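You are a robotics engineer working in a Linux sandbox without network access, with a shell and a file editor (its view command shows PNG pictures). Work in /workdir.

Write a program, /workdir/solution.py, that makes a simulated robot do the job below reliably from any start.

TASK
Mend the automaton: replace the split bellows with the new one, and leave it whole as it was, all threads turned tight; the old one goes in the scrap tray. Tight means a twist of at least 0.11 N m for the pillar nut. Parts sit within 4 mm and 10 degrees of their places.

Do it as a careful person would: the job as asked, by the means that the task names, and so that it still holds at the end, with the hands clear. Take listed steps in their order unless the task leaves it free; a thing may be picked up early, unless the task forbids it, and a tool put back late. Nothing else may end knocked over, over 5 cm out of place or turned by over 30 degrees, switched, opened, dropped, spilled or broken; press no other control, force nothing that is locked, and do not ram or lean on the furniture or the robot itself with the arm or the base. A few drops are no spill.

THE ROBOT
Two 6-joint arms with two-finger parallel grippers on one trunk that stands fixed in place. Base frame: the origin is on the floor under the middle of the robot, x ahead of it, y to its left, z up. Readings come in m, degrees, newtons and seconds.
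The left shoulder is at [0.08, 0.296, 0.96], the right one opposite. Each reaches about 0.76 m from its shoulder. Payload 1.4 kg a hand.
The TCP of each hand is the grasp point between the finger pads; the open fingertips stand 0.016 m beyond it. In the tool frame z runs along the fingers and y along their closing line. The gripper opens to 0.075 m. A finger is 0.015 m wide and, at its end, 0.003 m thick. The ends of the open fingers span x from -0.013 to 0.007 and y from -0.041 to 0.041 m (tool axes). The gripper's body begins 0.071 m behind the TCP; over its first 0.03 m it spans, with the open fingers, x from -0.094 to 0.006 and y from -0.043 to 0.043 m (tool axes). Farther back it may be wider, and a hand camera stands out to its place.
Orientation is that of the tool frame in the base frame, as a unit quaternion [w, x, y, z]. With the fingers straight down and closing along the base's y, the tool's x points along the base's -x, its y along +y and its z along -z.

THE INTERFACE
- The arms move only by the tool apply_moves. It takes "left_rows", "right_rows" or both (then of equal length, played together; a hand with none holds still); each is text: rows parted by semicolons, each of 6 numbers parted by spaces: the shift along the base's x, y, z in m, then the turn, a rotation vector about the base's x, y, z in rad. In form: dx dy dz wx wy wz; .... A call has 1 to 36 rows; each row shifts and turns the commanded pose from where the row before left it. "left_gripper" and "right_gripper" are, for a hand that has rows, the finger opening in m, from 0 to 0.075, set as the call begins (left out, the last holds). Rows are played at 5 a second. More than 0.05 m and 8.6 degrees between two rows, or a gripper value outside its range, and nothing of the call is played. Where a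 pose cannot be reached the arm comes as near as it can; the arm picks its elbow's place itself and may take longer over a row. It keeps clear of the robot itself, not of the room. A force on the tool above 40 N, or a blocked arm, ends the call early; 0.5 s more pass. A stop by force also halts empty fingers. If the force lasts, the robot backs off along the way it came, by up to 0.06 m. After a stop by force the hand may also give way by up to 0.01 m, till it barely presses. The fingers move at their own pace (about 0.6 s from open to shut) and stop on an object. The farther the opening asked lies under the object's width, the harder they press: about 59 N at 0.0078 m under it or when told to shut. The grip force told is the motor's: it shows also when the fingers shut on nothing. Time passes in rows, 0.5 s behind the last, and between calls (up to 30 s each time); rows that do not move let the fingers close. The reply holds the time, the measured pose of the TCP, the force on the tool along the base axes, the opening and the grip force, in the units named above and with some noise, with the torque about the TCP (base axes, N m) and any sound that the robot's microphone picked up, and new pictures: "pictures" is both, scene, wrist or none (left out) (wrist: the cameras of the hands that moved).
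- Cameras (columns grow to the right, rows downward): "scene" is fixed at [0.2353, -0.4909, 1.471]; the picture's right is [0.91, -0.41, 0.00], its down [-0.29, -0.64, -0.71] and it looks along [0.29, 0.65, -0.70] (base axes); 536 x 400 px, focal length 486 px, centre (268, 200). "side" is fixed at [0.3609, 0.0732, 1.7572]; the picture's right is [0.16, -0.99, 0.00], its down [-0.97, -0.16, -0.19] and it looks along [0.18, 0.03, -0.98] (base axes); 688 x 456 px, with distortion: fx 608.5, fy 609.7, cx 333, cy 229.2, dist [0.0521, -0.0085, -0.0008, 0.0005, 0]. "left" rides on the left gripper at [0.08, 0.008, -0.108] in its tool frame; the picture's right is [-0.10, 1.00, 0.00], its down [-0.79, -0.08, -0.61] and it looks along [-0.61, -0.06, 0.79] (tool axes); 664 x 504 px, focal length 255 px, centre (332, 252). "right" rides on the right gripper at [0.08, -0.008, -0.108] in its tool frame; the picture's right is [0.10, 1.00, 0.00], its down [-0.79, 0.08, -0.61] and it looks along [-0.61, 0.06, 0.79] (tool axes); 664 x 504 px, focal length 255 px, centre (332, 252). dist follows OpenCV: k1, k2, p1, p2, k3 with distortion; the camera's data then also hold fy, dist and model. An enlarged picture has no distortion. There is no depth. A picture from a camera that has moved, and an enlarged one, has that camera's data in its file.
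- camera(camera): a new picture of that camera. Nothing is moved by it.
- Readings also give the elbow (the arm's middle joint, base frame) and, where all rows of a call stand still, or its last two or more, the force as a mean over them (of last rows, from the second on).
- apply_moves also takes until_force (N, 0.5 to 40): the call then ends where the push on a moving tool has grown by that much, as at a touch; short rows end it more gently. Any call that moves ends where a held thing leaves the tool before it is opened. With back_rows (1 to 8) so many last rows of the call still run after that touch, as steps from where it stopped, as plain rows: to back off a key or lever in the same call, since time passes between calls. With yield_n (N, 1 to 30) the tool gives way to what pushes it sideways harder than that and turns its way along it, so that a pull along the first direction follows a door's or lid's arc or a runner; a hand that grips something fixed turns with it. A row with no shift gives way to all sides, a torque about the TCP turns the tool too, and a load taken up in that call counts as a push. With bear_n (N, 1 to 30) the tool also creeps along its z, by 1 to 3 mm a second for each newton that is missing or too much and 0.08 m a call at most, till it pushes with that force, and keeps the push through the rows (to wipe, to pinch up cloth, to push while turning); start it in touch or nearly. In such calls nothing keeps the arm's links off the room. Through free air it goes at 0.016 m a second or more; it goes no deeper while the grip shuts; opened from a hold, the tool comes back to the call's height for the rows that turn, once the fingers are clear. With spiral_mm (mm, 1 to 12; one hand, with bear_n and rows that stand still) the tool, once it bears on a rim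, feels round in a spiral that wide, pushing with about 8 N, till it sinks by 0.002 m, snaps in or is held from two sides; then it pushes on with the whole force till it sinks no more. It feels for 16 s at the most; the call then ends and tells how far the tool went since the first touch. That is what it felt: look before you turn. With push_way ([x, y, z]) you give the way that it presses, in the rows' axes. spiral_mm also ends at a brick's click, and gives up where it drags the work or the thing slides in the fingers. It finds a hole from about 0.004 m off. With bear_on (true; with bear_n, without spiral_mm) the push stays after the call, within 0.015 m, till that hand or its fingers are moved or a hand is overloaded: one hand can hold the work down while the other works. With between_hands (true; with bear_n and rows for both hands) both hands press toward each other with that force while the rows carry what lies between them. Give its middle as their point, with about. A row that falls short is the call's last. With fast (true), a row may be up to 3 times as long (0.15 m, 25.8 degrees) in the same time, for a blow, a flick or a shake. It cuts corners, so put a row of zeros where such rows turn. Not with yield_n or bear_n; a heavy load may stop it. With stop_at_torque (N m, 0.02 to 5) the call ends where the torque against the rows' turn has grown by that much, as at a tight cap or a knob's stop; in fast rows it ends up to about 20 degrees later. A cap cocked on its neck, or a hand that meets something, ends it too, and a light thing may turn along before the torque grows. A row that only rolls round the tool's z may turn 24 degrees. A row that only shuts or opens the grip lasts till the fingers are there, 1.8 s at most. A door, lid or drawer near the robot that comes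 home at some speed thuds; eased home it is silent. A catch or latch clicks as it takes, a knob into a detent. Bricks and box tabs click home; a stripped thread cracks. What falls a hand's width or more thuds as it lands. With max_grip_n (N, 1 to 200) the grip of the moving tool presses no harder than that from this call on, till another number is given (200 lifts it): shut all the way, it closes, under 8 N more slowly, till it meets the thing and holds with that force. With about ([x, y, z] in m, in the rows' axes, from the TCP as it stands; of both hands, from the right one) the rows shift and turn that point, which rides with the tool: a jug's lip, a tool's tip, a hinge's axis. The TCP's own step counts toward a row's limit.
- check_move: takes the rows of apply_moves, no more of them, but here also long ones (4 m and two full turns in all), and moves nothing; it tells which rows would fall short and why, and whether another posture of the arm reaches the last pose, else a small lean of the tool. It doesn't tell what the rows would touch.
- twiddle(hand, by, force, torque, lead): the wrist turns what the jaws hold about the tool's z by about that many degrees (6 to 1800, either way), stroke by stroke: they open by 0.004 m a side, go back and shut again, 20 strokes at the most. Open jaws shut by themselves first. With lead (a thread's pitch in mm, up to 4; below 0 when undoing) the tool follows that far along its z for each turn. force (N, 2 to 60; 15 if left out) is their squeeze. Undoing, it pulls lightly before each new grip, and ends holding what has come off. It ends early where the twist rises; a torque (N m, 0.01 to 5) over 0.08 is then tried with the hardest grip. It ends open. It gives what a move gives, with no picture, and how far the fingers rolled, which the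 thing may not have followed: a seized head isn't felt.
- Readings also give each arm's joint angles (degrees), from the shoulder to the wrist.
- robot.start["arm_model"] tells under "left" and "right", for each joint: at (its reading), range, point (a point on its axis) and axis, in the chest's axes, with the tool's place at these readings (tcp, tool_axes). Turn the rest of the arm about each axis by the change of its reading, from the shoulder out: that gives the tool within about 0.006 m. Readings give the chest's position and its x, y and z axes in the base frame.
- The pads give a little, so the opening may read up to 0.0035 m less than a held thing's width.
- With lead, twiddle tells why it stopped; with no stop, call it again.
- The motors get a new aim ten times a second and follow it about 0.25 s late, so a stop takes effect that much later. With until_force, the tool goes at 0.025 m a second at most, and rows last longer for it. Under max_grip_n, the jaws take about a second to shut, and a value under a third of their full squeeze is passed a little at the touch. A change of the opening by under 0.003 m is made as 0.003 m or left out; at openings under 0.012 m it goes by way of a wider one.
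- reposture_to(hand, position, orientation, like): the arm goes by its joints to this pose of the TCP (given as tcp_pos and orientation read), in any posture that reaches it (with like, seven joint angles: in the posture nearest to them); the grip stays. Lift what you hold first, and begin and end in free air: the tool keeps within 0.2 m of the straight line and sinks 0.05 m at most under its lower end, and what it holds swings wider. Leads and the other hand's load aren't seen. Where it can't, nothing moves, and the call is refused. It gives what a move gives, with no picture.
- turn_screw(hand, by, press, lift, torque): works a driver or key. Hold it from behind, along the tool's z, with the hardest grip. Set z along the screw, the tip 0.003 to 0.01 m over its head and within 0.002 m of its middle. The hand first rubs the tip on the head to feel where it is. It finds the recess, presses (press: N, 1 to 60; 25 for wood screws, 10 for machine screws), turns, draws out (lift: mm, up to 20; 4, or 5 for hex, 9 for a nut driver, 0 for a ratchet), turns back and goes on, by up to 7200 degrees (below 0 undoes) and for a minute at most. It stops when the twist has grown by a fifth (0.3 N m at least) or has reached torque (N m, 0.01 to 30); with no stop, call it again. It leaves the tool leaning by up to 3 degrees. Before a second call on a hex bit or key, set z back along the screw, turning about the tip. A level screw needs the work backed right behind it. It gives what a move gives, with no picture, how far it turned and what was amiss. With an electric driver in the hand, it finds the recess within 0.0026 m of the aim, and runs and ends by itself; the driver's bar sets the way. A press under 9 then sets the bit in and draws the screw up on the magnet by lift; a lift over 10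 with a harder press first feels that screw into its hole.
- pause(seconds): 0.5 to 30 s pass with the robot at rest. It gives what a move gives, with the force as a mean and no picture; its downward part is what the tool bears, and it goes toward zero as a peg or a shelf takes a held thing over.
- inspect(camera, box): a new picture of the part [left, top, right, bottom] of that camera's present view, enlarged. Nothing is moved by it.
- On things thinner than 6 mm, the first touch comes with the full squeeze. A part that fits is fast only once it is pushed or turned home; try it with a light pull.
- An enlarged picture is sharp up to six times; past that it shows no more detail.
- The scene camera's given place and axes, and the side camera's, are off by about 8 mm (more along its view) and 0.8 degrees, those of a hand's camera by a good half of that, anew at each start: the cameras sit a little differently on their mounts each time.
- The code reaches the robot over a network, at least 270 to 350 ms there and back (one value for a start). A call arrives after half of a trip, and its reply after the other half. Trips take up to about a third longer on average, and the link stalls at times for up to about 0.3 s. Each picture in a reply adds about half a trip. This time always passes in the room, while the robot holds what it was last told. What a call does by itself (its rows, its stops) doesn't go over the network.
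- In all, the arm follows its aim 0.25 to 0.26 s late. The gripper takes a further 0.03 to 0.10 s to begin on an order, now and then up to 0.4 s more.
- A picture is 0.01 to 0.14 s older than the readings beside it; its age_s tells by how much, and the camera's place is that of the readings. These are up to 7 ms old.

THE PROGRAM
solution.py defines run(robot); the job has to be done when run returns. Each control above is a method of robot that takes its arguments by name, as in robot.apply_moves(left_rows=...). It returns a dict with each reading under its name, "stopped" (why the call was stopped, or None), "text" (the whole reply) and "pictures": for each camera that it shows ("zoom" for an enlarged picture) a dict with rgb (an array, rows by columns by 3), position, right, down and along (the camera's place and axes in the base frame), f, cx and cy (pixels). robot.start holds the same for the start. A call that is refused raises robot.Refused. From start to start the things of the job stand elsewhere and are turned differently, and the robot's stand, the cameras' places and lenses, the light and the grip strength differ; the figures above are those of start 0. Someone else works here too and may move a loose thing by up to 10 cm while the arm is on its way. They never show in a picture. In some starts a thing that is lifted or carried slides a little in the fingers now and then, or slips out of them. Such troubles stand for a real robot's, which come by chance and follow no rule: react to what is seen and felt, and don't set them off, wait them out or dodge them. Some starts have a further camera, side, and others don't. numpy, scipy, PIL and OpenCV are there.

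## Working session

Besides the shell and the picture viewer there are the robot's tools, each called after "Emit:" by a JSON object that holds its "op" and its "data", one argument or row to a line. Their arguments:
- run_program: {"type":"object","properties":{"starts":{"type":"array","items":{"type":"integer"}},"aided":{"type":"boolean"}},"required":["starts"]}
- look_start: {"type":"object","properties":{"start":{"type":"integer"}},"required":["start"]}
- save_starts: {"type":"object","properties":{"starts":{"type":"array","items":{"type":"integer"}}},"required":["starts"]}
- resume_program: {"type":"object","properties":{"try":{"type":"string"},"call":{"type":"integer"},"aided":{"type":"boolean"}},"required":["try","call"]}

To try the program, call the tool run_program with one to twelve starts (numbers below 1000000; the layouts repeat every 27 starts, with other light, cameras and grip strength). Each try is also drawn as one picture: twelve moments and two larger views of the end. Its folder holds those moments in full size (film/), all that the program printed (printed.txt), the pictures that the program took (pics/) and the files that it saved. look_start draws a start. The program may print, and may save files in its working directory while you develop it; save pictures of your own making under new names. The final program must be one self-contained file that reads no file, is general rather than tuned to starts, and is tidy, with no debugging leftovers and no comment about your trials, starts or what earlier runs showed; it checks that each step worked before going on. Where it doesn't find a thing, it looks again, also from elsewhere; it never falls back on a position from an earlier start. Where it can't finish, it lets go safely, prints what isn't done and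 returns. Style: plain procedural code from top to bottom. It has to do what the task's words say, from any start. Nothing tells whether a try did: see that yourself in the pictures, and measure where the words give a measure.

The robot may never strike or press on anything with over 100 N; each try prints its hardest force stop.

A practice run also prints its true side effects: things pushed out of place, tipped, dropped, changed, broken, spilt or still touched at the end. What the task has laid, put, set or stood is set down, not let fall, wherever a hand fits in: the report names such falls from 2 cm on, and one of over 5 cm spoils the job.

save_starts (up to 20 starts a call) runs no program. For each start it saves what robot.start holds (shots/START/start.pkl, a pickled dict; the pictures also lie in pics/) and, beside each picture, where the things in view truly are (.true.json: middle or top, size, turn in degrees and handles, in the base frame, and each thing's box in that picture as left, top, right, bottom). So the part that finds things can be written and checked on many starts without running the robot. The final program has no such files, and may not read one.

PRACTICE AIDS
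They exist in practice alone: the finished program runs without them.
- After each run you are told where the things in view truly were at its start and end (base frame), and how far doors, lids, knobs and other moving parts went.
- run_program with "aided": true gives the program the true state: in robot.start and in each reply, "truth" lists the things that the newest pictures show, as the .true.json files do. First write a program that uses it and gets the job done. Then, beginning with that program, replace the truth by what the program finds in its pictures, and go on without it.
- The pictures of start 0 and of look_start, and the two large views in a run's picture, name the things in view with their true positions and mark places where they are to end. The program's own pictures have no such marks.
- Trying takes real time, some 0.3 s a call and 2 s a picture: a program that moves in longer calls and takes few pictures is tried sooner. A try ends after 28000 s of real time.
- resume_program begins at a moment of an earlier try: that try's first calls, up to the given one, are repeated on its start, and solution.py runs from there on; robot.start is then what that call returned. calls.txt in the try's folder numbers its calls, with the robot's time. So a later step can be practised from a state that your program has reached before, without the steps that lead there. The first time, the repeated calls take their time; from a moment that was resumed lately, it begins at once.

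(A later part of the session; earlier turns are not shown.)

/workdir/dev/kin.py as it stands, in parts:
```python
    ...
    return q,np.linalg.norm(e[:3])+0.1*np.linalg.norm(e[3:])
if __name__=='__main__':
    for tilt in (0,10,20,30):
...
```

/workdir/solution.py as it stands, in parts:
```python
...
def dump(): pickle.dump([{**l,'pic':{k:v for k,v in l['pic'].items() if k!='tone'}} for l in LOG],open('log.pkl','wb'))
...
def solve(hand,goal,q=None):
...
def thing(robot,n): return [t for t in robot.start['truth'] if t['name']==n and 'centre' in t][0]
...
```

View /workdir/dev/out.png

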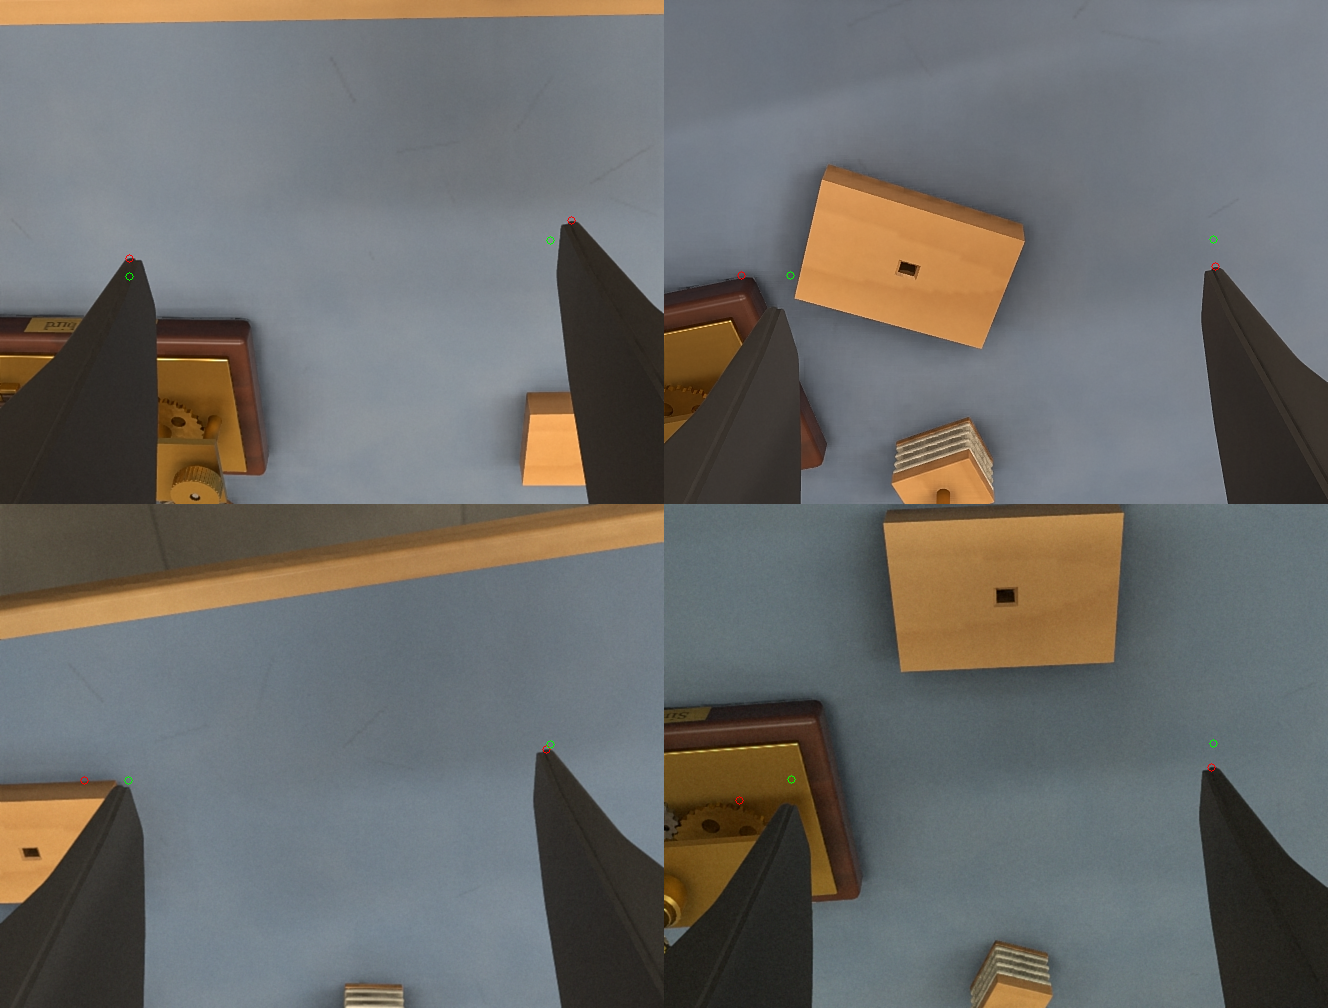

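```bash
cd /workdir; cut -c1-220 runs/008_start0/log.txt | head -48; ls runs/008_start0; head -12 runs/008_start0/calls.txt | cut -c1-200; cat shots/0/pics/*scene*.true.json | python3 -c "
import json,sys
d=json.load(sys.stdin)
for t in (d if isinstance(d,list) else d.get('things',d)): print(t)" | cut -c1-260; python3 -c "import black" ; which black autopep8 yapf ruff
```

```text
wall 2451.7122654914856
mount [ 5.88  2.47 -3.66  0.    0.    0.  ] 3.7108643 2.9605255 skew [-0.08 82.4  -0.06]
locate q 0.91 n 728 innov [-5.07 -1.41  4.14 -5.08 -1.    1.78]
wall 6.847189903259277 7.9
locate q 0.79 n 410 innov [-0.38 -0.52 -2.04  0.17 -0.42  0.12]
locate q 0.73 n 762 innov [-0.87  1.52 -0.55 -0.73 -0.53 -0.15]
locate q 0.83 n 642 innov [ 0.09  1.33  0.24  0.22 -0.14  0.35]
locate q 0.80 n 607 innov [-0.77  0.65 -0.5  -0.1  -0.    0.05]
locate q 0.74 n 604 innov [-0.69 -0.26 -0.32 -0.48 -0.19 -0.  ]
wall 28.56619954109192 28.9
per 8      t 34.2 pinch [ 0.4  61.79 74.29] yaw 49.1 lag [-0.36  0.3   0.17 -0.47  0.43  0.96] F [4.6, -1.2, 1.3] [-0.03, 0.07, -0.04] gap 0.0224 28.2 
    dt wall 14.4 sim 5.3 rows 19 None
per 8      t 38.6 pinch [-0.2  62.28 74.78] yaw -69.9 lag [ 0.23 -0.31 -0.24  0.23  0.2  -0.14] F [7.7, -2.3, -1.0] [-0.02, 0.11, 0.06] gap 0.0344 0.2 
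    dt wall 6.0 sim 4.4 rows 17 None
   TRUTH [('pillar n', [0.53, 0.202, 0.812], 28.0, 0), ('pillar n', [0.53, 0.078, 0.811], -90.0, 0), ('movement', [0.53, 0.14, 0.779], -90.0, 0)]
per 12     t 43.2 pinch [-0.8  60.05 74.81] yaw 49.4 lag [ 0.84  1.9  -0.23  0.06  0.18  0.64] F [-4.8, 1.5, -0.7] [0.03, 0.05, 0.0] gap 0.0236 27.9 
    dt wall 9.3 sim 4.6 rows 14 None
per 12     t 46.7 pinch [ 0.91 62.81 75.45] yaw -69.7 lag [-0.87 -0.81 -0.94  0.05  0.33 -0.32] F [3.9, -0.9, -0.1] [0.01, 0.01, 0.07] gap 0.0336 0.0 
    dt wall 5.3 sim 3.5 rows 12 None
   TRUTH [('pillar n', [0.53, 0.202, 0.812], 149.0, 0), ('pillar n', [0.53, 0.078, 0.811], -90.0, 0), ('movement', [0.53, 0.14, 0.779], -90.0, 0)]
per 20     t 50.5 pinch [-0.08 61.73 75.78] yaw 49.5 lag [ 0.14  0.3  -1.23 -0.13  0.36  0.5 ] F [4.3, -1.6, -0.9] [0.08, 0.07, -0.08] gap 0.0238 26.3 
    dt wall 7.6 sim 3.8 rows 10 None
per 20     t 53.2 pinch [-0.31 63.39 75.48] yaw -69.9 lag [ 0.33 -1.41 -0.94  0.25  0.04 -0.13] F [-11.3, 2.2, -0.2] [0.02, -0.01, 0.1] gap 0.0338 0.0 
    dt wall 4.1 sim 2.7 rows 8 None
   TRUTH [('pillar n', [0.53, 0.202, 0.812], -92.0, 0), ('pillar n', [0.53, 0.078, 0.811], -90.0, 0), ('movement', [0.53, 0.14, 0.779], -90.0, 0)]
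per 24     t 57.0 pinch [-0.68 59.77 74.5 ] yaw 49.6 lag [0.74 2.2  0.07 0.03 0.32 0.4 ] F [-11.7, 2.4, 0.3] [-0.18, -0.25, -0.05] gap 0.0226 29.3 
    dt wall 7.2 sim 3.8 rows 9 None
per 24     t 59.4 pinch [ 0.92 63.3  75.7 ] yaw -69.7 lag [-0.87 -1.31 -1.14  0.3   0.28 -0.31] F [4.0, -1.8, -0.5] [0.05, -0.04, 0.08] gap 0.0335 0.0 
    dt wall 3.5 sim 2.4 rows 7 None
   TRUTH [('pillar n', [0.53, 0.202, 0.813], 27.0, 0), ('pillar n', [0.53, 0.078, 0.811], -90.0, 0), ('movement', [0.53, 0.14, 0.779], -90.0, 0)]
locate q 0.84 n 502 innov [ 1.65  0.58 -0.41  0.22  0.89  0.02]
locate q 0.65 n 714 innov [-1.    0.92  0.11 -0.23 -0.76 -0.23]
finch      t 75.5 pinch [ -0.54  11.41 101.18] yaw 0.1 lag [ 1.3   0.75  0.    0.05  0.24 -0.02] F [-1.4, -0.5, 0.2] [-0.03, 0.01, 0.02] gap 0.0203 21.7 
pull3      t 76.7 pinch [ -1.06  11.92 102.06] yaw 0.1 lag [ 0.98  0.09  3.91  0.02 -0.26 -0.07] F [2.1, -0.9, -0.8] [0.04, 0.03, -0.02] gap 0.0203 21.7 
   TRUTH [('clockwor', [0.53, 0.151, 0.839], -90.0, 3), ('movement', [0.53, 0.14, 0.779], -90.0, 0)]
pull6      t 78.6 pinch [ -0.92  11.78 105.27] yaw 0.1 lag [ 0.83  0.24  3.72  0.01 -0.28 -0.07] F [-0.4, -0.4, -1.5] [-0.01, -0.03, 0.02] gap 0.0203 21.5 
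   TRUTH [('clockwor', [0.53, 0.151, 0.842], -90.0, 3), ('movement', [0.53, 0.14, 0.779], -90.0, 0)]
pull9      t 80.4 pinch [ -0.7   13.18 107.17] yaw 0.2 lag [ 0.59 -1.11  4.83  0.04 -0.28 -0.18] F [-3.6, 2.5, -2.1] [-0.02, -0.07, 0.02] gap 0.0203 21.6 
   TRUTH [('clockwor', [0.53, 0.151, 0.844], -90.0, 3), ('movement', [0.53, 0.14, 0.779], -90.0, 0)]
pull12     t 82.2 pinch [ -0.95  11.49 109.94] yaw 0.1 lag [ 0.84  0.54  5.03  0.01 -0.3  -0.07] F [0.0, -0.6, -1.4] [-0.03, -0.08, -0.01] gap 0.0203 21.4 
   TRUTH [('clockwor', [0.53, 0.151, 0.847], -90.0, 3), ('movement', [0.53, 0.14, 0.779], -90.0, 0)]
pull16     t 84.0 pinch [ -2.33  12.49 114.18] yaw 0.1 lag [ 2.18 -0.49  4.74 -0.11 -0.56 -0.11] F [-0.8, -0.4, -1.3] [0.03, -0.03, -0.03] gap 0.0203 22.0 
   TRUTH [('clockwor', [0.529, 0.151, 0.851], -90.0, 3), ('movement', [0.53, 0.14, 0.779], -90.0, 0)]
pull20     t 85.8 pinch [ -1.74  12.19 118.32] yaw 0.1 lag [ 1.61 -0.21  4.56 -0.11 -0.57 -0.11] F [0.2, 0.3, -0.9] [-0.02, -0.03, 0.0] gap 0.0203 21.7 
   TRUTH [('clockwor', [0.529, 0.151, 0.855], -90.0, 3), ('movement', [0.53, 0.14, 0.779], -90.0, 0)]
wall 120.22013664245605 85.8 2571.932403564453
calls.txt
film
film.png
log.pkl
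log.txt
pics
printed.txt
solution.py
1 3.0 s apply_moves
2 4.7 s apply_moves
3 5.0 s inspect
4 7.9 s apply_moves
5 8.3 s inspect
6 10.6 s apply_moves
7 13.0 s apply_moves
8 13.4 s inspect
9 16.1 s apply_moves
10 16.4 s inspect
11 19.8 s apply_moves
12 20.1 s inspect
{'name': 'great wheel', 'centre': [0.538, 0.17, 0.772], 'size': [0.048, 0.048, 0.016], 'yaw': -90.0, 'tilt': 0, 'foot_top_z': [0.764, 0.78], 'box': [263, 187, 269, 198]}
{'name': 'song pinion', 'centre': [0.519, 0.138, 0.774], 'size': [0.023, 0.023, 0.02], 'yaw': -90.0, 'tilt': 0, 'foot_top_z': [0.764, 0.784], 'box': [266, 197, 272, 208]}
{'name': 'new bellows', 'centre': [0.635, 0.173, 0.765], 'size': [0.034, 0.044, 0.051], 'yaw': 129.0, 'tilt': 0, 'foot_top_z': [0.74, 0.791], 'box': [304, 166, 327, 195]}
{'name': 'top plate', 'centre': [0.53, 0.14, 0.809], 'size': [0.145, 0.046, 0.018], 'yaw': -90.0, 'tilt': 0, 'foot_top_z': [0.8, 0.818], 'box': [253, 167, 304, 217]}
{'name': 'pillar nut', 'centre': [0.53, 0.202, 0.811], 'size': [0.025, 0.025, 0.015], 'yaw': -90.0, 'tilt': 0, 'foot_top_z': [0.804, 0.819], 'box': [259, 159, 271, 171]}
{'name': 'pillar nut', 'centre': [0.53, 0.078, 0.811], 'size': [0.025, 0.025, 0.015], 'yaw': -90.0, 'tilt': 0, 'foot_top_z': [0.804, 0.819], 'box': [284, 198, 298, 211]}
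{'name': 'clockwork finch', 'centre': [0.531, 0.152, 0.837], 'size': [0.022, 0.054, 0.061], 'yaw': -90.0, 'tilt': 0, 'foot_top_z': [0.806, 0.867], 'box': [263, 161, 288, 181]}
{'name': 'split bellows', 'centre': [0.53, 0.104, 0.789], 'size': [0.034, 0.044, 0.051], 'yaw': -90.0, 'tilt': 0, 'foot_top_z': [0.764, 0.815], 'box': [271, 195, 298, 221]}
{'name': 'scrap', 'top': [0.476, -0.131, 0.744], 'size': [0.124, 0.094], 'yaw': -54.0}
{'name': 'scrap tray', 'centre': [0.476, -0.131, 0.751], 'size': [0.13, 0.1, 0.022], 'yaw': -54.0, 'tilt': 0, 'foot_top_z': [0.74, 0.762], 'box': [267, 283, 361, 367]}
{'name': 'movement bed', 'centre': [0.53, 0.14, 0.779], 'size': [0.17, 0.11, 0.078], 'yaw': -90.0, 'tilt': 0, 'foot_top_z': [0.74, 0.818], 'box': [238, 175, 319, 246]}
{'name': 'finch rest', 'centre': [0.554, 0.423, 0.749], 'size': [0.09, 0.06, 0.018], 'yaw': -87.0, 'tilt': 0, 'foot_top_z': [0.74, 0.758], 'box': [220, 112, 258, 144]}Traceback (most recent call last):
  File "<string>", line 1, in <module>
    import black
ModuleNotFoundError: No module named 'black'
which: no black in (/usr/local/sbin:/usr/local/bin:/usr/sbin:/usr/bin:/sbin:/bin)
which: no autopep8 in (/usr/local/sbin:/usr/local/bin:/usr/sbin:/usr/bin:/sbin:/bin)
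which: no yapf in (/usr/local/sbin:/usr/local/bin:/usr/sbin:/usr/bin:/sbin:/bin)
which: no ruff in (/usr/local/sbin:/usr/local/bin:/usr/sbin:/usr/bin:/sbin:/bin)
```

```bash
mkdir -p /workdir/src && cd /workdir && cat > src/a_geometry.py <<'E'
"""Mend the singing-bird automaton by changing its bellows.

Poses are 4 x 4 matrices; lengths are in metres and angles, unless they are
rotation vectors, in degrees. Every thing is a set of convex solids whose edges
are fitted to the pictures of the hand cameras.
"""
import cv2
import numpy as np
from scipy.spatial import ConvexHull
from scipy.spatial.transform import Rotation


# ---------------------------------------------------------------- poses

def frame(position=(0, 0, 0), turn=(0, 0, 0)):
    pose = np.eye(4)
    pose[:3, :3] = Rotation.from_rotvec(turn).as_matrix()
    pose[:3, 3] = position
    return pose


def from_axes(position, axes):
    return frame(position, Rotation.from_matrix(np.transpose(axes)).as_rotvec())


def upright(position, yaw=0):
    return frame(position, (0, 0, np.radians(yaw)))


def inv(pose):
    return np.linalg.inv(pose)


def apply(pose, points):
    return np.asarray(points) @ pose[:3, :3].T + pose[:3, 3]


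def turn_of(pose):
    return Rotation.from_matrix(pose[:3, :3]).as_rotvec()


def yaw_of(pose):
    return np.degrees(np.arctan2(-pose[0, 1], pose[1, 1]))


def difference(start, end):
    """The shift and the turn, in base axes, that lead from one pose to another."""
    return np.r_[end[:3, 3] - start[:3, 3], turn_of(end @ inv(start))]


def changed(pose, change):
    result = frame(turn=change[3:]) @ pose
    result[:3, 3] = pose[:3, 3] + change[:3]
    return result


def raised(pose, height):
    return frame((0, 0, height)) @ pose


def norm(vectors):
    return np.linalg.norm(vectors, axis=-1)


# ---------------------------------------------------------------- solids

def solid(points, colour):
    """A convex body. With no colour it only hides what lies behind it."""
    points = np.array(points, float)
    hull = ConvexHull(points)
    normals = hull.equations[:, :3]
    edges = np.array([(i, j, *np.delete(corners, k))
                      for i, corners in enumerate(hull.simplices)
                      for k, j in enumerate(hull.neighbors[i])
                      if j > i and normals[i] @ normals[j] < .9999])
    planes = np.unique(hull.equations.round(7), axis=0)
    top, side = colour or np.full((2, 3), np.nan)
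    return dict(planes=planes, ends=points[edges[:, 2:]], normals=normals[edges[:, :2]],
                colours=np.where(planes[:, 2:3] > .7, top, side), fitted=colour is not None)


def corners(half_x, half_y, heights, at=(0, 0)):
    return np.array([(at[0] + a * half_x, at[1] + b * half_y, z)
                     for a in (-1, 1) for b in (-1, 1) for z in heights])


def box(half_x, half_y, heights, colour, at=(0, 0)):
    return solid(corners(half_x, half_y, heights, at), colour)


def rod(radius, heights, colour, at=(0, 0)):
    return solid([(at[0] + radius * np.cos(a), at[1] + radius * np.sin(a), z)
                  for a in np.arange(32) * np.pi / 16 for z in heights], colour)


def rounded_box(half_x, half_y, height, radius, colour):
    angles = np.radians([0, 30, 60, 90])
    ways = np.array([(np.cos(a) * np.cos(b), np.sin(a) * np.cos(b), np.sin(b))
                     for a in angles for b in angles])
    octant = np.array([half_x, half_y, height / 2]) - radius + radius * ways
    signs = corners(1, 1, (-1, 1))
    return solid(np.vstack([octant * sign for sign in signs]) + (0, 0, height / 2), colour)


def placed(solids, pose):
    result = []
    for body in solids:
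        normals = body['planes'][:, :3] @ pose[:3, :3].T
        planes = np.c_[normals, body['planes'][:, 3] - normals @ pose[:3, 3]]
        result.append(dict(body, planes=planes, ends=apply(pose, body['ends']),
                           normals=body['normals'] @ pose[:3, :3].T))
    return result


def points_of(solids):
    return np.vstack([body['ends'].reshape(-1, 3) for body in solids])


def distance_to(solids, points):
    """Roughly how far each point lies outside the nearest of the solids."""
    return np.min([(points @ body['planes'][:, :3].T + body['planes'][:, 3]).max(1)
                   for body in solids], axis=0)


E
cat > src/b_models.py <<'E'
# ---------------------------------------------------------------- the things

# Colours of top and side faces: log red/green, log green/blue, log brightness.
TABLE = (-.05, -.05, .3)
WOOD = ((.32, .2, -.35), (.25, .1, -.5))
BRASS = ((.35, .87, .1), (.43, 1.05, -.2))
LABEL = ((.25, .54, -.18),) * 2
STEEL = ((.15, .2, .2), (.18, .27, 0))
PINE = ((.33, .55, .5), (.38, .55, .1))
NEW_FOLDS = ((.12, .2, .1),) * 2
OLD_FOLDS = ((.3, .26, -.7),) * 2
HOLE = ((.09, .11, -.7),) * 2

# Places in the bed's frame: its origin is on the table, x away from the label.
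PILLAR_Y = .062
FLOOR_Z = .024
PLATE_Z = .0606
NUT_Z = .0643
STUD_TOP_Z = .078
BOSS_Y = .012
BELLOWS_Y = -.036
PITCH = .0008


def bed_solids():
    solids = [rounded_box(.055, .085, .021, .005, WOOD),
              box(.045, .075, (.021, FLOOR_Z), BRASS),
              box(.0002, .0352, (.0039, .0166), LABEL, (-.055, 0)),
              rod(.025, (FLOOR_Z, .04), None, (.008, .03)),
              rod(.012, (FLOOR_Z, .045), None, (-.011, -.002))]
    for y in (-PILLAR_Y, PILLAR_Y):
        solids += [rod(.0035, (FLOOR_Z, PLATE_Z), BRASS, (0, y)),
                   rod(.0024, (PLATE_Z, STUD_TOP_Z), STEEL, (0, y))]
    return solids


def plate_solids():
    return [box(.023, .0724, (0, .0037), BRASS),
            rod(.0101, (.0037, .0174), BRASS, (0, BOSS_Y))]


def finch_solids():
    return [box(.028, .013, (.018, .068), None, (0, BOSS_Y))]


def nut_solids():
    return [rod(.0126, (.0057, .0149), BRASS), rod(.0067, (0, .0057), BRASS)]


def bellows_solids(folds):
    return [box(.026, .022, (0, .034), None), rod(.003, (.034, .051), BRASS)]


def finger_solids(gap):
    profile = [(.007, -.0006, .017), (-.0075, -.0006, .017), (.007, .004, .017),
               (-.0075, .004, .017), (.007, -.0006, -.08), (.007, .027, -.08),
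               (-.105, -.0006, -.08), (-.105, .027, -.08)]
    fingers = [solid([(x, side * (gap / 2 + y), z) for x, y, z in profile], None)
               for side in (-1, 1)]
    return fingers + [box(.06, .06, (-.13, -.064), None, (-.045, 0))]


def add_thing(job, name, solids, pose, parent=None):
    """A thing rides on its parent, another thing or a hand; with none it is on the table."""
    job['things'][name] = dict(name=name, solids=solids, pose=pose, parent=parent)
    return job['things'][name]


def where(thing):
    return thing['pose'] if thing['parent'] is None else where(thing['parent']) @ thing['pose']


def put(thing, pose, parent=None):
    thing.update(parent=parent, pose=pose if parent is None else inv(where(parent)) @ pose)


def rides_on(thing, other):
    return thing is other or (thing['parent'] is not None and rides_on(thing['parent'], other))


def solids_of(things, view):
    return [body for thing in things for body in placed(thing['solids'], inv(view) @ where(thing))]


def with_riders(job, thing):
    return [other for other in job['things'].values() if rides_on(other, thing)]


def all_but(job, thing):
    return [other for other in job['things'].values() if not rides_on(other, thing)]


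E
cat > src/c_vision.py <<'E'
# ---------------------------------------------------------------- fitting edges in pictures

COLOUR_WEIGHT = np.array([2., 1., .7], np.float32)


def camera_pose(picture):
    return from_axes(picture['position'], [picture['right'], picture['down'], picture['along']])


def pixels(picture, points):
    centre = (picture['cx'] - .5, picture['cy'] - .5)
    return points[..., :2] / np.maximum(points[..., 2:], 1e-3) * picture['f'] + centre


def rays(picture, spots):
    centre = (picture['cx'] - .5, picture['cy'] - .5)
    return np.concatenate([(spots - centre) / picture['f'], np.ones_like(spots[..., :1])], -1)


def in_picture(picture, spots):
    height, width = picture['rgb'].shape[:2]
    return (spots > 4).all(-1) & (spots < (width - 5, height - 5)).all(-1)


def tones(picture):
    if 'tones' not in picture:
        light = cv2.GaussianBlur(picture['rgb'].astype(np.float32), (0, 0), .8) + 10
        red, green, blue = cv2.split(light)
        picture['tones'] = np.log(np.dstack([red / green, green / blue, light.mean(2) / 100]))
    return picture['tones']


def sample(image, spots):
    spots = spots.astype(np.float32)
    return cv2.remap(image, spots[..., 0], spots[..., 1], cv2.INTER_LINEAR,
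                     borderMode=cv2.BORDER_REPLICATE)


def cast(solids, ways):
    """The depth and the colour that rays from the origin meet."""
    depth = np.full(len(ways), 9.)
    colour = np.tile(TABLE, (len(ways), 1))
    for body in solids:
        slope = ways @ body['planes'][:, :3].T
        slope[np.abs(slope) < 1e-9] = 1e-9
        reach = -body['planes'][:, 3] / slope
        entries = np.where(slope < 0, reach, -9)
        entry = entries.max(1)
        hit = (entry < np.where(slope > 0, reach, 9).min(1)) & (entry > 0) & (entry < depth)
        depth[hit] = entry[hit]
        colour[hit] = body['colours'][entries[hit].argmax(1)]
    return depth, colour


def outline(solids, spacing):
    """Points on the silhouettes and creases that face the origin, with their directions."""
    points, ways = [], []
    for body in solids:
        front = np.einsum('ijk,ik->ij', body['normals'], body['ends'][:, 0]) < 0
        sharp = np.einsum('ik,ik->i', body['normals'][:, 0], body['normals'][:, 1]) < .6
        ends = body['ends'][(front[:, 0] != front[:, 1]) | (front[:, 0] & sharp)]
        if body['fitted'] and len(ends):
            lengths = norm(ends[:, 1] - ends[:, 0])
            along = (ends[:, 1] - ends[:, 0]) / lengths[:, None]
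            total = np.cumsum(lengths)
            marks = np.arange(spacing / 2, total[-1], spacing)
            edge = np.searchsorted(total, marks)
            points.append(ends[edge, 1] - along[edge] * (total[edge] - marks)[:, None])
            ways.append(along[edge])
    return np.vstack(points), np.vstack(ways)


def expected_edges(picture, solids, pose, others, spacing):
    """Visible edge points: in the thing's frame, as pixels, their normals and colour steps."""
    seen = placed(solids, pose)
    points, ways = outline(seen, spacing)
    spots = pixels(picture, points)
    along = pixels(picture, points + 1e-4 * ways) - spots
    normals = along[:, ::-1] * (1, -1) / np.maximum(norm(along), 1e-9)[:, None]
    keep = (points[:, 2] > .02) & in_picture(picture, spots)
    points, spots, normals = points[keep], spots[keep], normals[keep]
    before, on, after = [cast(seen + others, rays(picture, spots + side * normals))
                         for side in (-1.5, 0, 1.5)]
    steps = (after[1] - before[1]) * COLOUR_WEIGHT
    keep = (on[0] > points[:, 2] - .0008) & (np.nan_to_num(norm(steps)) > .15)
    return apply(inv(pose), points[keep]), spots[keep], normals[keep], steps[keep]


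def seek_edges(picture, spots, normals, steps, reach):
    """How far along each normal the expected colour step lies, and a weight for it."""
    offsets = np.arange(-reach - 2, reach + 3)
    lines = sample(tones(picture), spots[:, None] + normals[:, None] * offsets[:, None])
    rise = np.einsum('ijk,ik->ij', (lines[:, 2:] - lines[:, :-2]) * COLOUR_WEIGHT,
                     steps / norm(steps)[:, None] ** 2)
    middle = rise[:, 1:-1]
    peak = (middle >= rise[:, :-2]) & (middle >= rise[:, 2:])
    score = np.minimum(middle, .6) * np.exp(-.5 * (offsets[2:-2] / reach) ** 2) * peak
    best = score.argmax(1)
    a, b, c = [rise[np.arange(len(spots)), best + k] for k in range(3)]
    fraction = np.clip(.5 * (a - c) / np.minimum(a - 2 * b + c, -1e-6), -.5, .5)
    return offsets[best + 2] + fraction, (score.max(1) > .1) * np.minimum(norm(steps), .8)


def refine(pose, misses, weights, prior, spread):
    """Robust least squares for a pose that is known beforehand to within `spread`."""
    stiffness = 1 / np.square(spread)
    for rounds in range(8):
        miss = misses(pose)
        slopes = np.array([misses(pose @ frame(e[:3], e[3:])) - miss
                           for e in np.eye(6) * 1e-5]).T / 1e-5
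        weighted = slopes.T * .3 * weights / (1 + miss ** 2) ** (1 if rounds < 3 else 1.5)
        off = inv(prior) @ pose
        change = -np.linalg.solve(weighted @ slopes + np.diag(stiffness),
                                  weighted @ miss + np.r_[off[:3, 3], turn_of(off)] * stiffness)
        pose = pose @ frame(change[:3], change[3:])
    return pose


def fit(picture, solids, others, prior, spread, start, reaches, spacing):
    """A thing's pose in the camera's frame, and the share of its edges that are found."""
    pose = start
    for reach in reaches:
        points, spots, normals, steps = expected_edges(picture, solids, pose, others, spacing)
        if len(points) < 20:
            return pose, 0
        span = reach * picture['f'] / np.median(apply(pose, points)[:, 2])
        offsets, weights = seek_edges(picture, spots, normals, steps, int(max(3, span)))
        found = spots + normals * offsets[:, None]

        def misses(trial):
            return ((pixels(picture, apply(trial, points)) - found) * normals).sum(1) / max(.7, span / 4)

        pose = refine(pose, misses, weights, prior, spread)
    return pose, np.mean((weights > 0) & (np.abs(misses(pose)) < 1.5))


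def slide(picture, solids, others, prior, spread, reach, spacing):
    """Slide a thing's outline over the picture, as far as `reach`, to where it matches best."""
    points, spots, normals, steps = expected_edges(picture, solids, prior, others, spacing)
    if len(points) < 10:
        return prior, 0
    span = reach * picture['f'] / np.median(apply(prior, points)[:, 2])
    stride = max(2, span / 35)
    image = cv2.GaussianBlur(tones(picture), (0, 0), .75 * stride) * COLOUR_WEIGHT
    offsets = np.arange(-span, span + 1, stride)
    shifts = np.stack(np.meshgrid(offsets, offsets), -1).reshape(-1, 2)
    weights = np.minimum(norm(steps), .8)
    middle, across = spots.mean(0), stride * normals[:, None]
    matches = []
    for roll in (-4, 0, 4):
        for scale in (.94, 1, 1.06):
            shape = scale * (spots - middle) @ upright((0, 0, 0), roll)[:2, :2].T + middle
            trials = shape[:, None] + shifts
            rise = np.einsum('ijk,ik->ij', sample(image, trials + across) - sample(image, trials - across),
                             steps / norm(steps)[:, None] ** 2)
            scores = weights @ np.clip(rise, -.2, .5) / weights.sum()
            matches.append((scores.max(), shape + shifts[scores.argmax()]))
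    score, found = max(matches, key=lambda match: match[0])
    size = max(4, span)
    return refine(prior, lambda trial: (pixels(picture, apply(trial, points)) - found).ravel() / size,
                  size ** 2 / 4, prior, spread), score


E
cat > src/d_arm.py <<'E'
# ---------------------------------------------------------------- the arms

JOINTS = [0, 1, 3, 4, 5, 6]
PINCH = frame((0, 0, .010))
WIDE_OPEN = .075


def grasp(position, yaw, tilt):
    """The tool's pose that pinches at a place, with the fingers leaning out along `yaw`."""
    return upright(position, yaw) @ frame(turn=(0, np.radians(180 - tilt), 0)) @ inv(PINCH)


def new_hand(job, side):
    start = job['robot'].start
    picture = start['pictures'][side]
    hand = dict(name=side, parent=None, arm=start['arm_model'][side], chest=start['chest position'],
                lens={key: picture[key] for key in ('f', 'cx', 'cy')}, marks=[])
    take_reply(hand, start)
    hand.update(command=hand['reading'], mount=inv(camera_pose(picture)) @ hand['reading'])
    return hand


def take_reply(hand, reply):
    side = hand['name']
    w, x, y, z = reply[side + '_orientation']
    hand.update(reading=frame(reply[side + '_tcp_pos'], Rotation.from_quat([x, y, z, w]).as_rotvec()),
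                joints=np.array(reply[side + '_joint angles'])[JOINTS],
                gap=reply[side + '_finger_gap'], force=np.array(reply[side + '_force']),
                torque=np.array(reply[side + '_torque']))
    hand['pose'] = changed(hand['reading'], error_at(hand, hand['joints']))
    hand['reply'] = {k: v for k, v in reply.items() if k not in ('pictures', 'truth', 'arm_model')}  #dev


def forward(hand, joints):
    """The tool's pose at these joint angles, and its Jacobian."""
    arm, pose = hand['arm'], frame(hand['chest'])
    axes, pivots = [], []
    for i, angle in zip(JOINTS, joints):
        axis, pivot = np.array(arm['axis'][i]) / norm(arm['axis'][i]), np.array(arm['point'][i])
        axes.append(pose[:3, :3] @ axis)
        pivots.append(apply(pose, pivot))
        pose = pose @ frame(pivot, axis * np.radians(angle - arm['at'][i])) @ frame(-pivot)
    pose = pose @ from_axes(arm['tcp'], arm['tool_axes'])
    return pose, np.c_[np.cross(axes, pose[:3, 3] - np.array(pivots)), axes].T


def inverse(hand, goal, joints):
    """Joint angles for a pose and how far they stay from their limits (below 0: out of reach)."""
    low, high = np.array(hand['arm']['range'])[JOINTS].T
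    low[2] = 16
    for _ in range(30):
        pose, jacobian = forward(hand, joints)
        miss = difference(pose, goal)
        if np.abs(miss).max() < 2e-4:
            return joints, np.minimum(joints - low, high - joints).min()
        step = np.degrees(np.linalg.solve(jacobian.T @ jacobian + 1e-5 * np.eye(6), jacobian.T @ miss))
        joints = np.clip(joints + step * min(1, 20 / np.abs(step).max()), low, high)
    return joints, -1


def posture(hand, joints):
    """How offsets of the joints, the shoulder and the tool would show at these joint angles."""
    pose, jacobian = forward(hand, joints)
    lever = pose[:3, 3] - np.add(hand['chest'], hand['arm']['point'][0])
    one, none, turn = np.eye(3), np.zeros((3, 3)), pose[:3, :3]
    shoulder = np.block([[one * .015, np.cross(one, lever).T * .025], [none, one * .025]])
    tool = np.block([[turn * .005, none], [none, turn * .01]])
    return dict(joints=joints, effects=np.c_[jacobian * .05, shoulder, tool], count=len(hand['marks']))


def covariance(a, b):
    alike = np.exp(-.5 * np.sum(((a['joints'] - b['joints']) / (25, 25, 25, 25, 25, 50)) ** 2))
    lately = np.exp(-abs(a['count'] - b['count']) / 3)
    return a['effects'] @ b['effects'].T + np.diag(
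        np.repeat([.003, .004], 3) ** 2 * alike + np.repeat([.0008, .002], 3) ** 2 * lately)


def add_mark(hand, true_pose):
    """Learn how far the readings are off from one more sighting of the hand's true pose."""
    marks = hand['marks']
    marks.append(dict(posture(hand, hand['joints']), error=difference(hand['reading'], true_pose)))
    table = np.block([[covariance(a, b) for b in marks[-40:]] for a in marks[-40:]])
    noise = np.diag(np.tile(np.repeat([.0002, .002], 3) ** 2, len(marks[-40:])))
    hand['shares'] = np.linalg.solve(table + noise, np.concatenate([m['error'] for m in marks[-40:]]))
    hand['pose'] = changed(hand['reading'], error_at(hand, hand['joints']))


def error_at(hand, joints):
    if not hand['marks']:
        return np.zeros(6)
    here = dict(posture(hand, joints), count=len(hand['marks']) - 1)
    return np.hstack([covariance(here, mark) for mark in hand['marks'][-40:]]) @ hand['shares']


def readings_for(hand, goals):
    """What the arm has to read at each of these true poses, and the least room at its joints."""
    joints, readings, least = hand['joints'], [], np.inf
    for goal in goals:
        for _ in range(2):
            joints, room = inverse(hand, changed(goal, -error_at(hand, joints)), joints)
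        readings.append(changed(goal, -error_at(hand, joints)))
        least = min(least, room)
    return readings, least


def play(job, hand, commands, gap=None, wait=0, rest=0, stride=.03, turn=7.5, **options):
    """Lead the commanded pose through these poses; True if nothing stopped the arm."""
    rows, last = [np.zeros(6)] * wait, hand['command']
    for command in commands:
        change = difference(last, command)
        count = int(np.ceil(max(norm(change[:3]) / stride, np.degrees(norm(change[3:])) / turn, .1)))
        rows += [change / count] * count
        last = command
    rows += [np.zeros(6)] * rest
    if gap is not None:
        options[hand['name'] + '_gripper'] = float(gap)
    for first in range(0, len(rows), 36):
        options[hand['name'] + '_rows'] = ';'.join(
            ' '.join('%.6f' % value for value in row) for row in rows[first:first + 36])
        reply = job['robot'].apply_moves(**options)
        take_reply(hand, reply)
        if reply['stopped'] or 'short by' in reply['text']:
            say('STOP', reply['stopped'], [l for l in reply['text'].split('\n') if 'short by' in l])  #dev
            hand['command'] = hand['reading']
            return False
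    hand['command'] = last
    return True


def travel(job, hand, *goals, **options):
    return play(job, hand, readings_for(hand, goals)[0], **options)


def nudge(job, hand, goal, share=1., **options):
    """Move the command by what the hand still lacks, which keeps up its lead on the soft arm."""
    lack = difference(hand['reading'], readings_for(hand, [goal])[0][0])
    return play(job, hand, [changed(hand['command'], share * lack)], **options)


def settle(job, hand, goal, within=.0006):
    for _ in range(6):
        lack = difference(hand['pose'], goal)
        if norm(lack[:2]) < within and abs(lack[2]) < 2 * within:
            return
        nudge(job, hand, goal, .6)


def set_fingers(job, hand, gap, force=30):
    return play(job, hand, [], gap=gap, rest=1, max_grip_n=force)


E
cat > src/e_sight.py <<'E'
# ---------------------------------------------------------------- looking with a hand's camera

GOOD_FIT = .6


def eye(hand):
    return hand['pose'] @ inv(hand['mount'])


def zoom(job, hand, points):
    """An enlarged picture round some points that are given in the camera's frame."""
    whole = 2 * np.array([hand['lens']['cx'], hand['lens']['cy']])
    spots = np.clip(pixels(hand['lens'], points), 0, whole)
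    low, high = spots.min(0), spots.max(0)
    size = whole * np.clip(((high - low + 16) / whole).max(), 1 / 6, 1)
    corner = np.clip((low + high - size) / 2, 0, whole - size)
    reply = job['robot'].inspect(camera=hand['name'], box=[int(v) for v in np.r_[corner, corner + size]])
    keep_picture(job, hand, reply)  #dev
    return reply['pictures']['zoom']


def fingertip_picture(job, hand):
    return zoom(job, hand, apply(hand['mount'], corners(.016, .054, (.004, .028), (.006, 0))))


def calibrate(hand, pictures):
    """Find the camera's true place on the hand from the two fingertips; True if they agree.

    The fingers are dark and stay where they are from picture to picture, so the
    brightest value of each pixel leaves them on a clean ground.
    """
    light = np.max([cv2.GaussianBlur(p['rgb'].mean(2).astype(np.float32), (0, 0), .7) for p in pictures], 0)
    mount, half = hand['mount'], hand['gap'] / 2 + .00185
    offsets = np.arange(-.014, .014, .0001)
    tips = []
    for y in (-half, half):
        grid = apply(mount, (.006, y, .016) + offsets[None, :, None] * (0, 1, 0)
                     - offsets[:, None, None] * (.8, 0, .6))
        patch = sample(light, pixels(pictures[0], grid))
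        level = (np.percentile(patch[-15:], 15) + np.percentile(patch[:100], 25)) / 2
        labels = cv2.connectedComponents((patch < level).astype(np.uint8))[1]
        if not labels[-1].any():
            return False
        rows, columns = np.nonzero(labels == np.bincount(labels[-1][labels[-1] > 0]).argmax())
        tips.append(grid[rows.min(), int(round(columns[rows < rows.min() + 5].mean()))])
    span = (tips[1] - tips[0]) @ mount[:3, :3]
    say('tips', span * 1000)  #dev
    if norm(span[::2]) > .0012 or abs(span[1] / (2 * half) - 1) > .11:
        return False
    hand['mount'] = mount.copy()
    hand['mount'][:3, 3] = np.mean(tips, 0) * 2 * half / norm(span) - mount[:3, :3] @ (.006, 0, .016)
    say('mount', mm(inv(mount) @ hand['mount']))  #dev
    return True


def look_at(job, hand, thing, spread, reach=0.):
    """A thing's pose in the camera's frame, or None; `reach` is how far off it may lie."""
    solids = solids_of(with_riders(job, thing), where(thing))
    others = solids_of(all_but(job, thing), eye(hand)) + placed(finger_solids(hand['gap']), hand['mount'])
    prior = inv(eye(hand)) @ where(thing)
    extent = points_of([body for body in solids if body['fitted']])
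    spacing = norm(np.ptp(extent, axis=0)) / 100
    picture = zoom(job, hand, apply(prior, extent + np.sign(extent - extent.mean(0)) * (reach + .002)))
    start = slide(picture, solids, others, prior, spread, reach, 2 * spacing)[0] if reach else prior
    pose, quality = fit(picture, solids, others, prior, spread, start,
                        np.array([2.2, 1.4, .7, .4]) * max(spacing, .001), spacing)
    note_fit(job, hand, thing, picture, solids, others, prior, pose, quality, reach)  #dev
    return pose if quality > GOOD_FIT else None


def sight_bed(job, hand, reaches=(0, .015)):
    """Learn the hand's true pose from the bed."""
    bed = job['things']['bed']
    for reach in reaches:
        seen = look_at(job, hand, bed, np.repeat([.02, .1], 3), reach)
        if seen is not None:
            add_mark(hand, where(bed) @ inv(seen) @ hand['mount'])
            return True
    return False


E
cat > dev/hooks.py <<'E'
# ---- development hooks
import pickle, base64, zlib, time
np.set_printoptions(precision=2, suppress=True, linewidth=200)
LOG = []
def say(*a):
    with open('log.txt', 'a') as f: print(*a, file=f)
def mm(T): return np.r_[T[:3, 3] * 1000, np.degrees(turn_of(T))]
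def md(e): return np.r_[e[:3] * 1000, np.degrees(e[3:])]
def keep_picture(job, hand, reply):
    p = reply['pictures']['zoom']
    LOG.append(dict(tag=job.get('tag', ''), jpg=cv2.imencode('.jpg', p['rgb'][:, :, ::-1], [1, 97])[1], pic={k: p[k] for k in ('f', 'cx', 'cy')},
        truth=reply.get('truth'), side=hand['name'], true=hand['pose'], mount=hand['mount'], gap=hand['gap'], read=hand['reading'], q=hand['joints'],
        things={n: (where(t), t['parent'] and t['parent']['name']) for n, t in job['things'].items()}))
def note_fit(job, hand, thing, picture, solids, others, prior, pose, quality, reach):
    LOG[-1].update(thing=thing['name'], prior=prior, pose=pose, quality=quality, tag=LOG[-1]['tag'] + ' ' + thing['name'] + ' %.2f' % quality,
        spots=expected_edges(picture, solids, pose, others, .0007)[1].astype(np.float32))
    e = inv(hand['pose']) @ eye(hand); a = e @ prior; b = e @ pose
    d = difference(eye(hand) @ prior, eye(hand) @ pose)
    if thing['name'] == 'bed': d = difference(hand['pose'], where(thing) @ inv(pose) @ hand['mount'])
    say('  #%d look %s %s q %.2f reach %g' % (len(LOG) - 1, hand['name'][0], thing['name'], quality, reach), md(d))
def state(job, hand, tag):
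    r = hand['reply']; n = hand['name']; T = inv(where(job['things']['bed'])) @ hand['pose'] @ PINCH
    say('%-9s' % tag, 't', r['time_s'], 'pinch', T[:3, 3] * 1000, 'yaw %.1f' % yaw_of(T), 'lag', md(difference(hand['reading'], hand['command']))[[0, 1, 2, 5]], 'F', r[n + '_force'], r[n + '_torque'], 'gap', hand['gap'], r[n + '_grasp_force'], [l for l in r['text'].split('\n') if 'sound' in l or 'heard' in l] or '')
def truth(job, *names):
    r = job['robot'].camera(camera='scene')
    if r.get('truth'): say('   TRUTH', [(t['name'][:9], t['centre'], t['yaw'], t['tilt']) for t in r['truth'] if 'centre' in t and any(n in t['name'] for n in names)])
def true_thing(job, n):
    t = [t for t in job['robot'].start['truth'] if t['name'] == n and 'centre' in t][0]
    return upright(np.r_[t['centre'][:2], .74], t['yaw'] + 90)
class Counter:
    def __init__(s, robot): s._r = robot; s.n = 0
    def __getattr__(s, k):
        v = getattr(s._r, k)
        if k in ('start', 'Refused'): return v
        def f(**kw):
            s.n += 1
            return v(**kw)
        return f
def checkpoint(job, name):
    r = job.pop('robot'); pickle.dump(job, open('ck_%s.pkl' % name, 'wb')); job['robot'] = r
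    say('CHECKPOINT', name, 'call', r.n, 'wall', round(time.time() - T0))
def restore(robot):
    job = pickle.loads(zlib.decompress(base64.b64decode(STATE))); job['robot'] = robot
    for t in job['things'].values():
        k = t['name'].split()[-1]
        if k + '_solids' in globals() and k != 'bellows': t['solids'] = globals()[k + '_solids']()
        if k == 'bellows': t['solids'] = bellows_solids(NEW_FOLDS if 'new' in t['name'] else OLD_FOLDS)
    return job
_run = run
def run(robot):
    global T0; T0 = time.time()
    try: _run(Counter(robot))
    except Exception:
        import traceback; say(traceback.format_exc()); raise
    finally: pickle.dump(LOG, open('log.pkl', 'wb')); say('END wall', round(time.time() - T0))
E
cat > dev/mk.py <<'E'
"""mk.py [experiment.py|-] [checkpoint.pkl] -> solution.py ; mk.py final -> tidy build"""
import sys,glob,base64,zlib,subprocess
src=''.join(open(f).read() for f in sorted(glob.glob('/workdir/src/*.py')))
a=sys.argv[1:]
if a and a[0]=='final':
    src=''.join(l for l in src.splitlines(True) if not l.rstrip().endswith('#dev'))
else:
    if a and a[0]!='-': src+=open(a[0]).read()
    src+='\n'+open('/workdir/dev/hooks.py').read()
    if len(a)>1: src+='\nSTATE=%r\n'%base64.b64encode(zlib.compress(open(a[1],'rb').read()))
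open('/workdir/solution.py','w').write(src)
subprocess.run(['python3','-c','import solution'],cwd='/workdir')
E
cat > dev/mont.py <<'E'
"""mont.py RUN "[idx]" cols width [overlay 0/1]"""
import pickle,sys,numpy as np,cv2
def mont(ims,out,cols=3,w=None):
    if w: ims=[cv2.resize(i,(w,int(w*504/664)),interpolation=cv2.INTER_AREA) for i in ims]
    while len(ims)%cols: ims.append(np.zeros_like(ims[0]))
    cv2.imwrite(out,np.vstack([np.hstack(ims[i:i+cols]) for i in range(0,len(ims),cols)]))
def load(run):
    L=pickle.load(open(run+'/log.pkl','rb'))
    return L
def pic(l): return dict(l['pic'],rgb=cv2.imdecode(l['jpg'],1)[:,:,::-1])
def show(l,i,spots=None):
    im=cv2.imdecode(l['jpg'],1)
    if spots is not None:
        for u in spots: im[int(round(u[1])),int(round(u[0]))]=(0,255,0)
    im=cv2.resize(im,(664,504)); cv2.putText(im,'%d %s'%(i,l['tag']),(5,20),0,0.6,(0,255,0),2); return im
if __name__=='__main__':
    L=load(sys.argv[1]); a=sys.argv
    ims=[show(L[i],i,L[i].get('spots') if len(a)<6 or a[5]=='1' else None) for i in eval(a[2])]
    mont(ims,'/workdir/dev/out.png',int(a[3]) if len(a)>3 else 3,int(a[4]) if len(a)>4 else None)
E
cat > dev/e4.py <<'E'
def opening(robot):
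    job = dict(robot=robot, things={})
    L, R = job['hands'] = [new_hand(job, s) for s in ('left', 'right')]
    B = true_thing(job, 'movement bed')
    bed = add_thing(job, 'bed', bed_solids(), B)
    plate = add_thing(job, 'plate', plate_solids(), frame((0, 0, PLATE_Z)), bed)
    add_thing(job, 'finch', finch_solids(), frame(), plate)
    add_thing(job, 'old bellows', bellows_solids(OLD_FOLDS), frame((0, BELLOWS_Y, FLOOR_Z)), bed)
    add_thing(job, 'left nut', nut_solids(), frame((0, PILLAR_Y, NUT_Z)), bed)
    add_thing(job, 'right nut', nut_solids(), frame((0, -PILLAR_Y, NUT_Z)), bed)
    for h, s in ((R, -1), (L, 1)):
        pics = []
        for p in ((.28, .08 * s, .97), (.3, .2 * s, .97), (.3, .32 * s, .98)):
            if s == 1: p = np.add(p, (0, .05, 0))
            play(job, h, [grasp(p, 0, 0)], rest=1); pics.append(fingertip_picture(job, h))
            zoom(job, h, corners(9, 9, (1,)))
            if abs(p[1] - B[1, 3]) < .25: sight_bed(job, h, (.05,))
        h['marks'] = []; h['pose'] = h['reading']
        calibrate(h, pics)
    return job, L, R, B
def stroke(job, h, B, c, y0, y1, tilt, gap, wait, per=20, **kw):
    ys = np.linspace(y0, y1, int(np.ceil(abs(y1 - y0) / per)) + 1)[1:]
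    return travel(job, h, *[B @ grasp(c, y, tilt) for y in ys], gap=gap, wait=wait, max_grip_n=30, fast=per > 8, turn=25 if per > 8 else 8.5, **kw)
def approach(job, h, g, gap):
    travel(job, h, raised(g, .07), gap=gap, rest=1); sight_bed(job, h)
    travel(job, h, raised(g, .02), rest=1); sight_bed(job, h)
    travel(job, h, g, stride=.01); settle(job, h, g); sight_bed(job, h); settle(job, h, g)
def run(robot):
    job, L, R, B = opening(robot); T = job['things']
    travel(job, L, B @ grasp((-.06, 0, .2), 0, 25), rest=1); sight_bed(job, L, (.04,))
    for nut, y0, y1, tilt, spot in ((T['left nut'], -65, 55, 15, (-.11, .09, 0)), (T['right nut'], -60, 40, 22, (-.11, -.07, 0))):
        job['tag'] = nut['name']
        c = nut['pose'][:3, 3] + (0, 0, .0102)
        for y in (y1, (y0 + y1) / 2):
            travel(job, L, B @ grasp(c + (0, 0, .08), y, tilt), rest=1); sight_bed(job, L)
        approach(job, L, B @ grasp(c, y0, tilt), .034)
        checkpoint(job, 'at_' + nut['name'][0])
        done = 0
        while done < 7 * 360:
            stroke(job, L, B, c, y0, y1, tilt, 0, 4); done += y1 - y0; state(job, L, 'turn %d' % done)
            if done >= 7 * 360: break
            c[2] = NUT_Z + .0102 + min(done / 360 * PITCH, .005); nut['pose'][2, 3] = c[2] - .0102
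            stroke(job, L, B, c, y1, y0, tilt, .034, 2)
            if done % (4 * (y1 - y0)) == 0: sight_bed(job, L); truth(job, 'nut', 'bed')
        zoom(job, L, apply(L['mount'], corners(.025, .025, (0, .03))))
        put(nut, where(nut), L)
        for dz in (5, 10, 16, 30):
            travel(job, L, B @ grasp(c + (0, 0, dz / 1000), y1, tilt), stride=.003); state(job, L, 'lift %d' % dz)
        truth(job, 'nut', 'bed')
        zoom(job, L, apply(L['mount'], corners(.025, .025, (0, .03))))
        checkpoint(job, 'off_' + nut['name'][0])
        g = B @ grasp(np.add(spot, (0, 0, .0102)), 0, tilt)
        travel(job, L, raised(g, .1), raised(g, .015), rest=1)
        zoom(job, L, apply(L['mount'], corners(.025, .025, (0, .03))))
        for dz in (8, 4, 2, 0, -2, -4, -6):
            travel(job, L, raised(g, dz / 1000)); state(job, L, 'down %d' % dz); truth(job, 'nut')
        set_fingers(job, L, .04); put(nut, B @ frame(spot))
        zoom(job, L, apply(L['mount'], corners(.025, .025, (0, .03))))
        travel(job, L, raised(g, .03), rest=1); zoom(job, L, apply(L['mount'], corners(.025, .025, (0.02, .07))))
        travel(job, L, raised(g, .15)); truth(job, 'nut', 'bed')
    checkpoint(job, 'nuts')
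E
python3 dev/mk.py dev/e4.py
```

```text
(no output)
```

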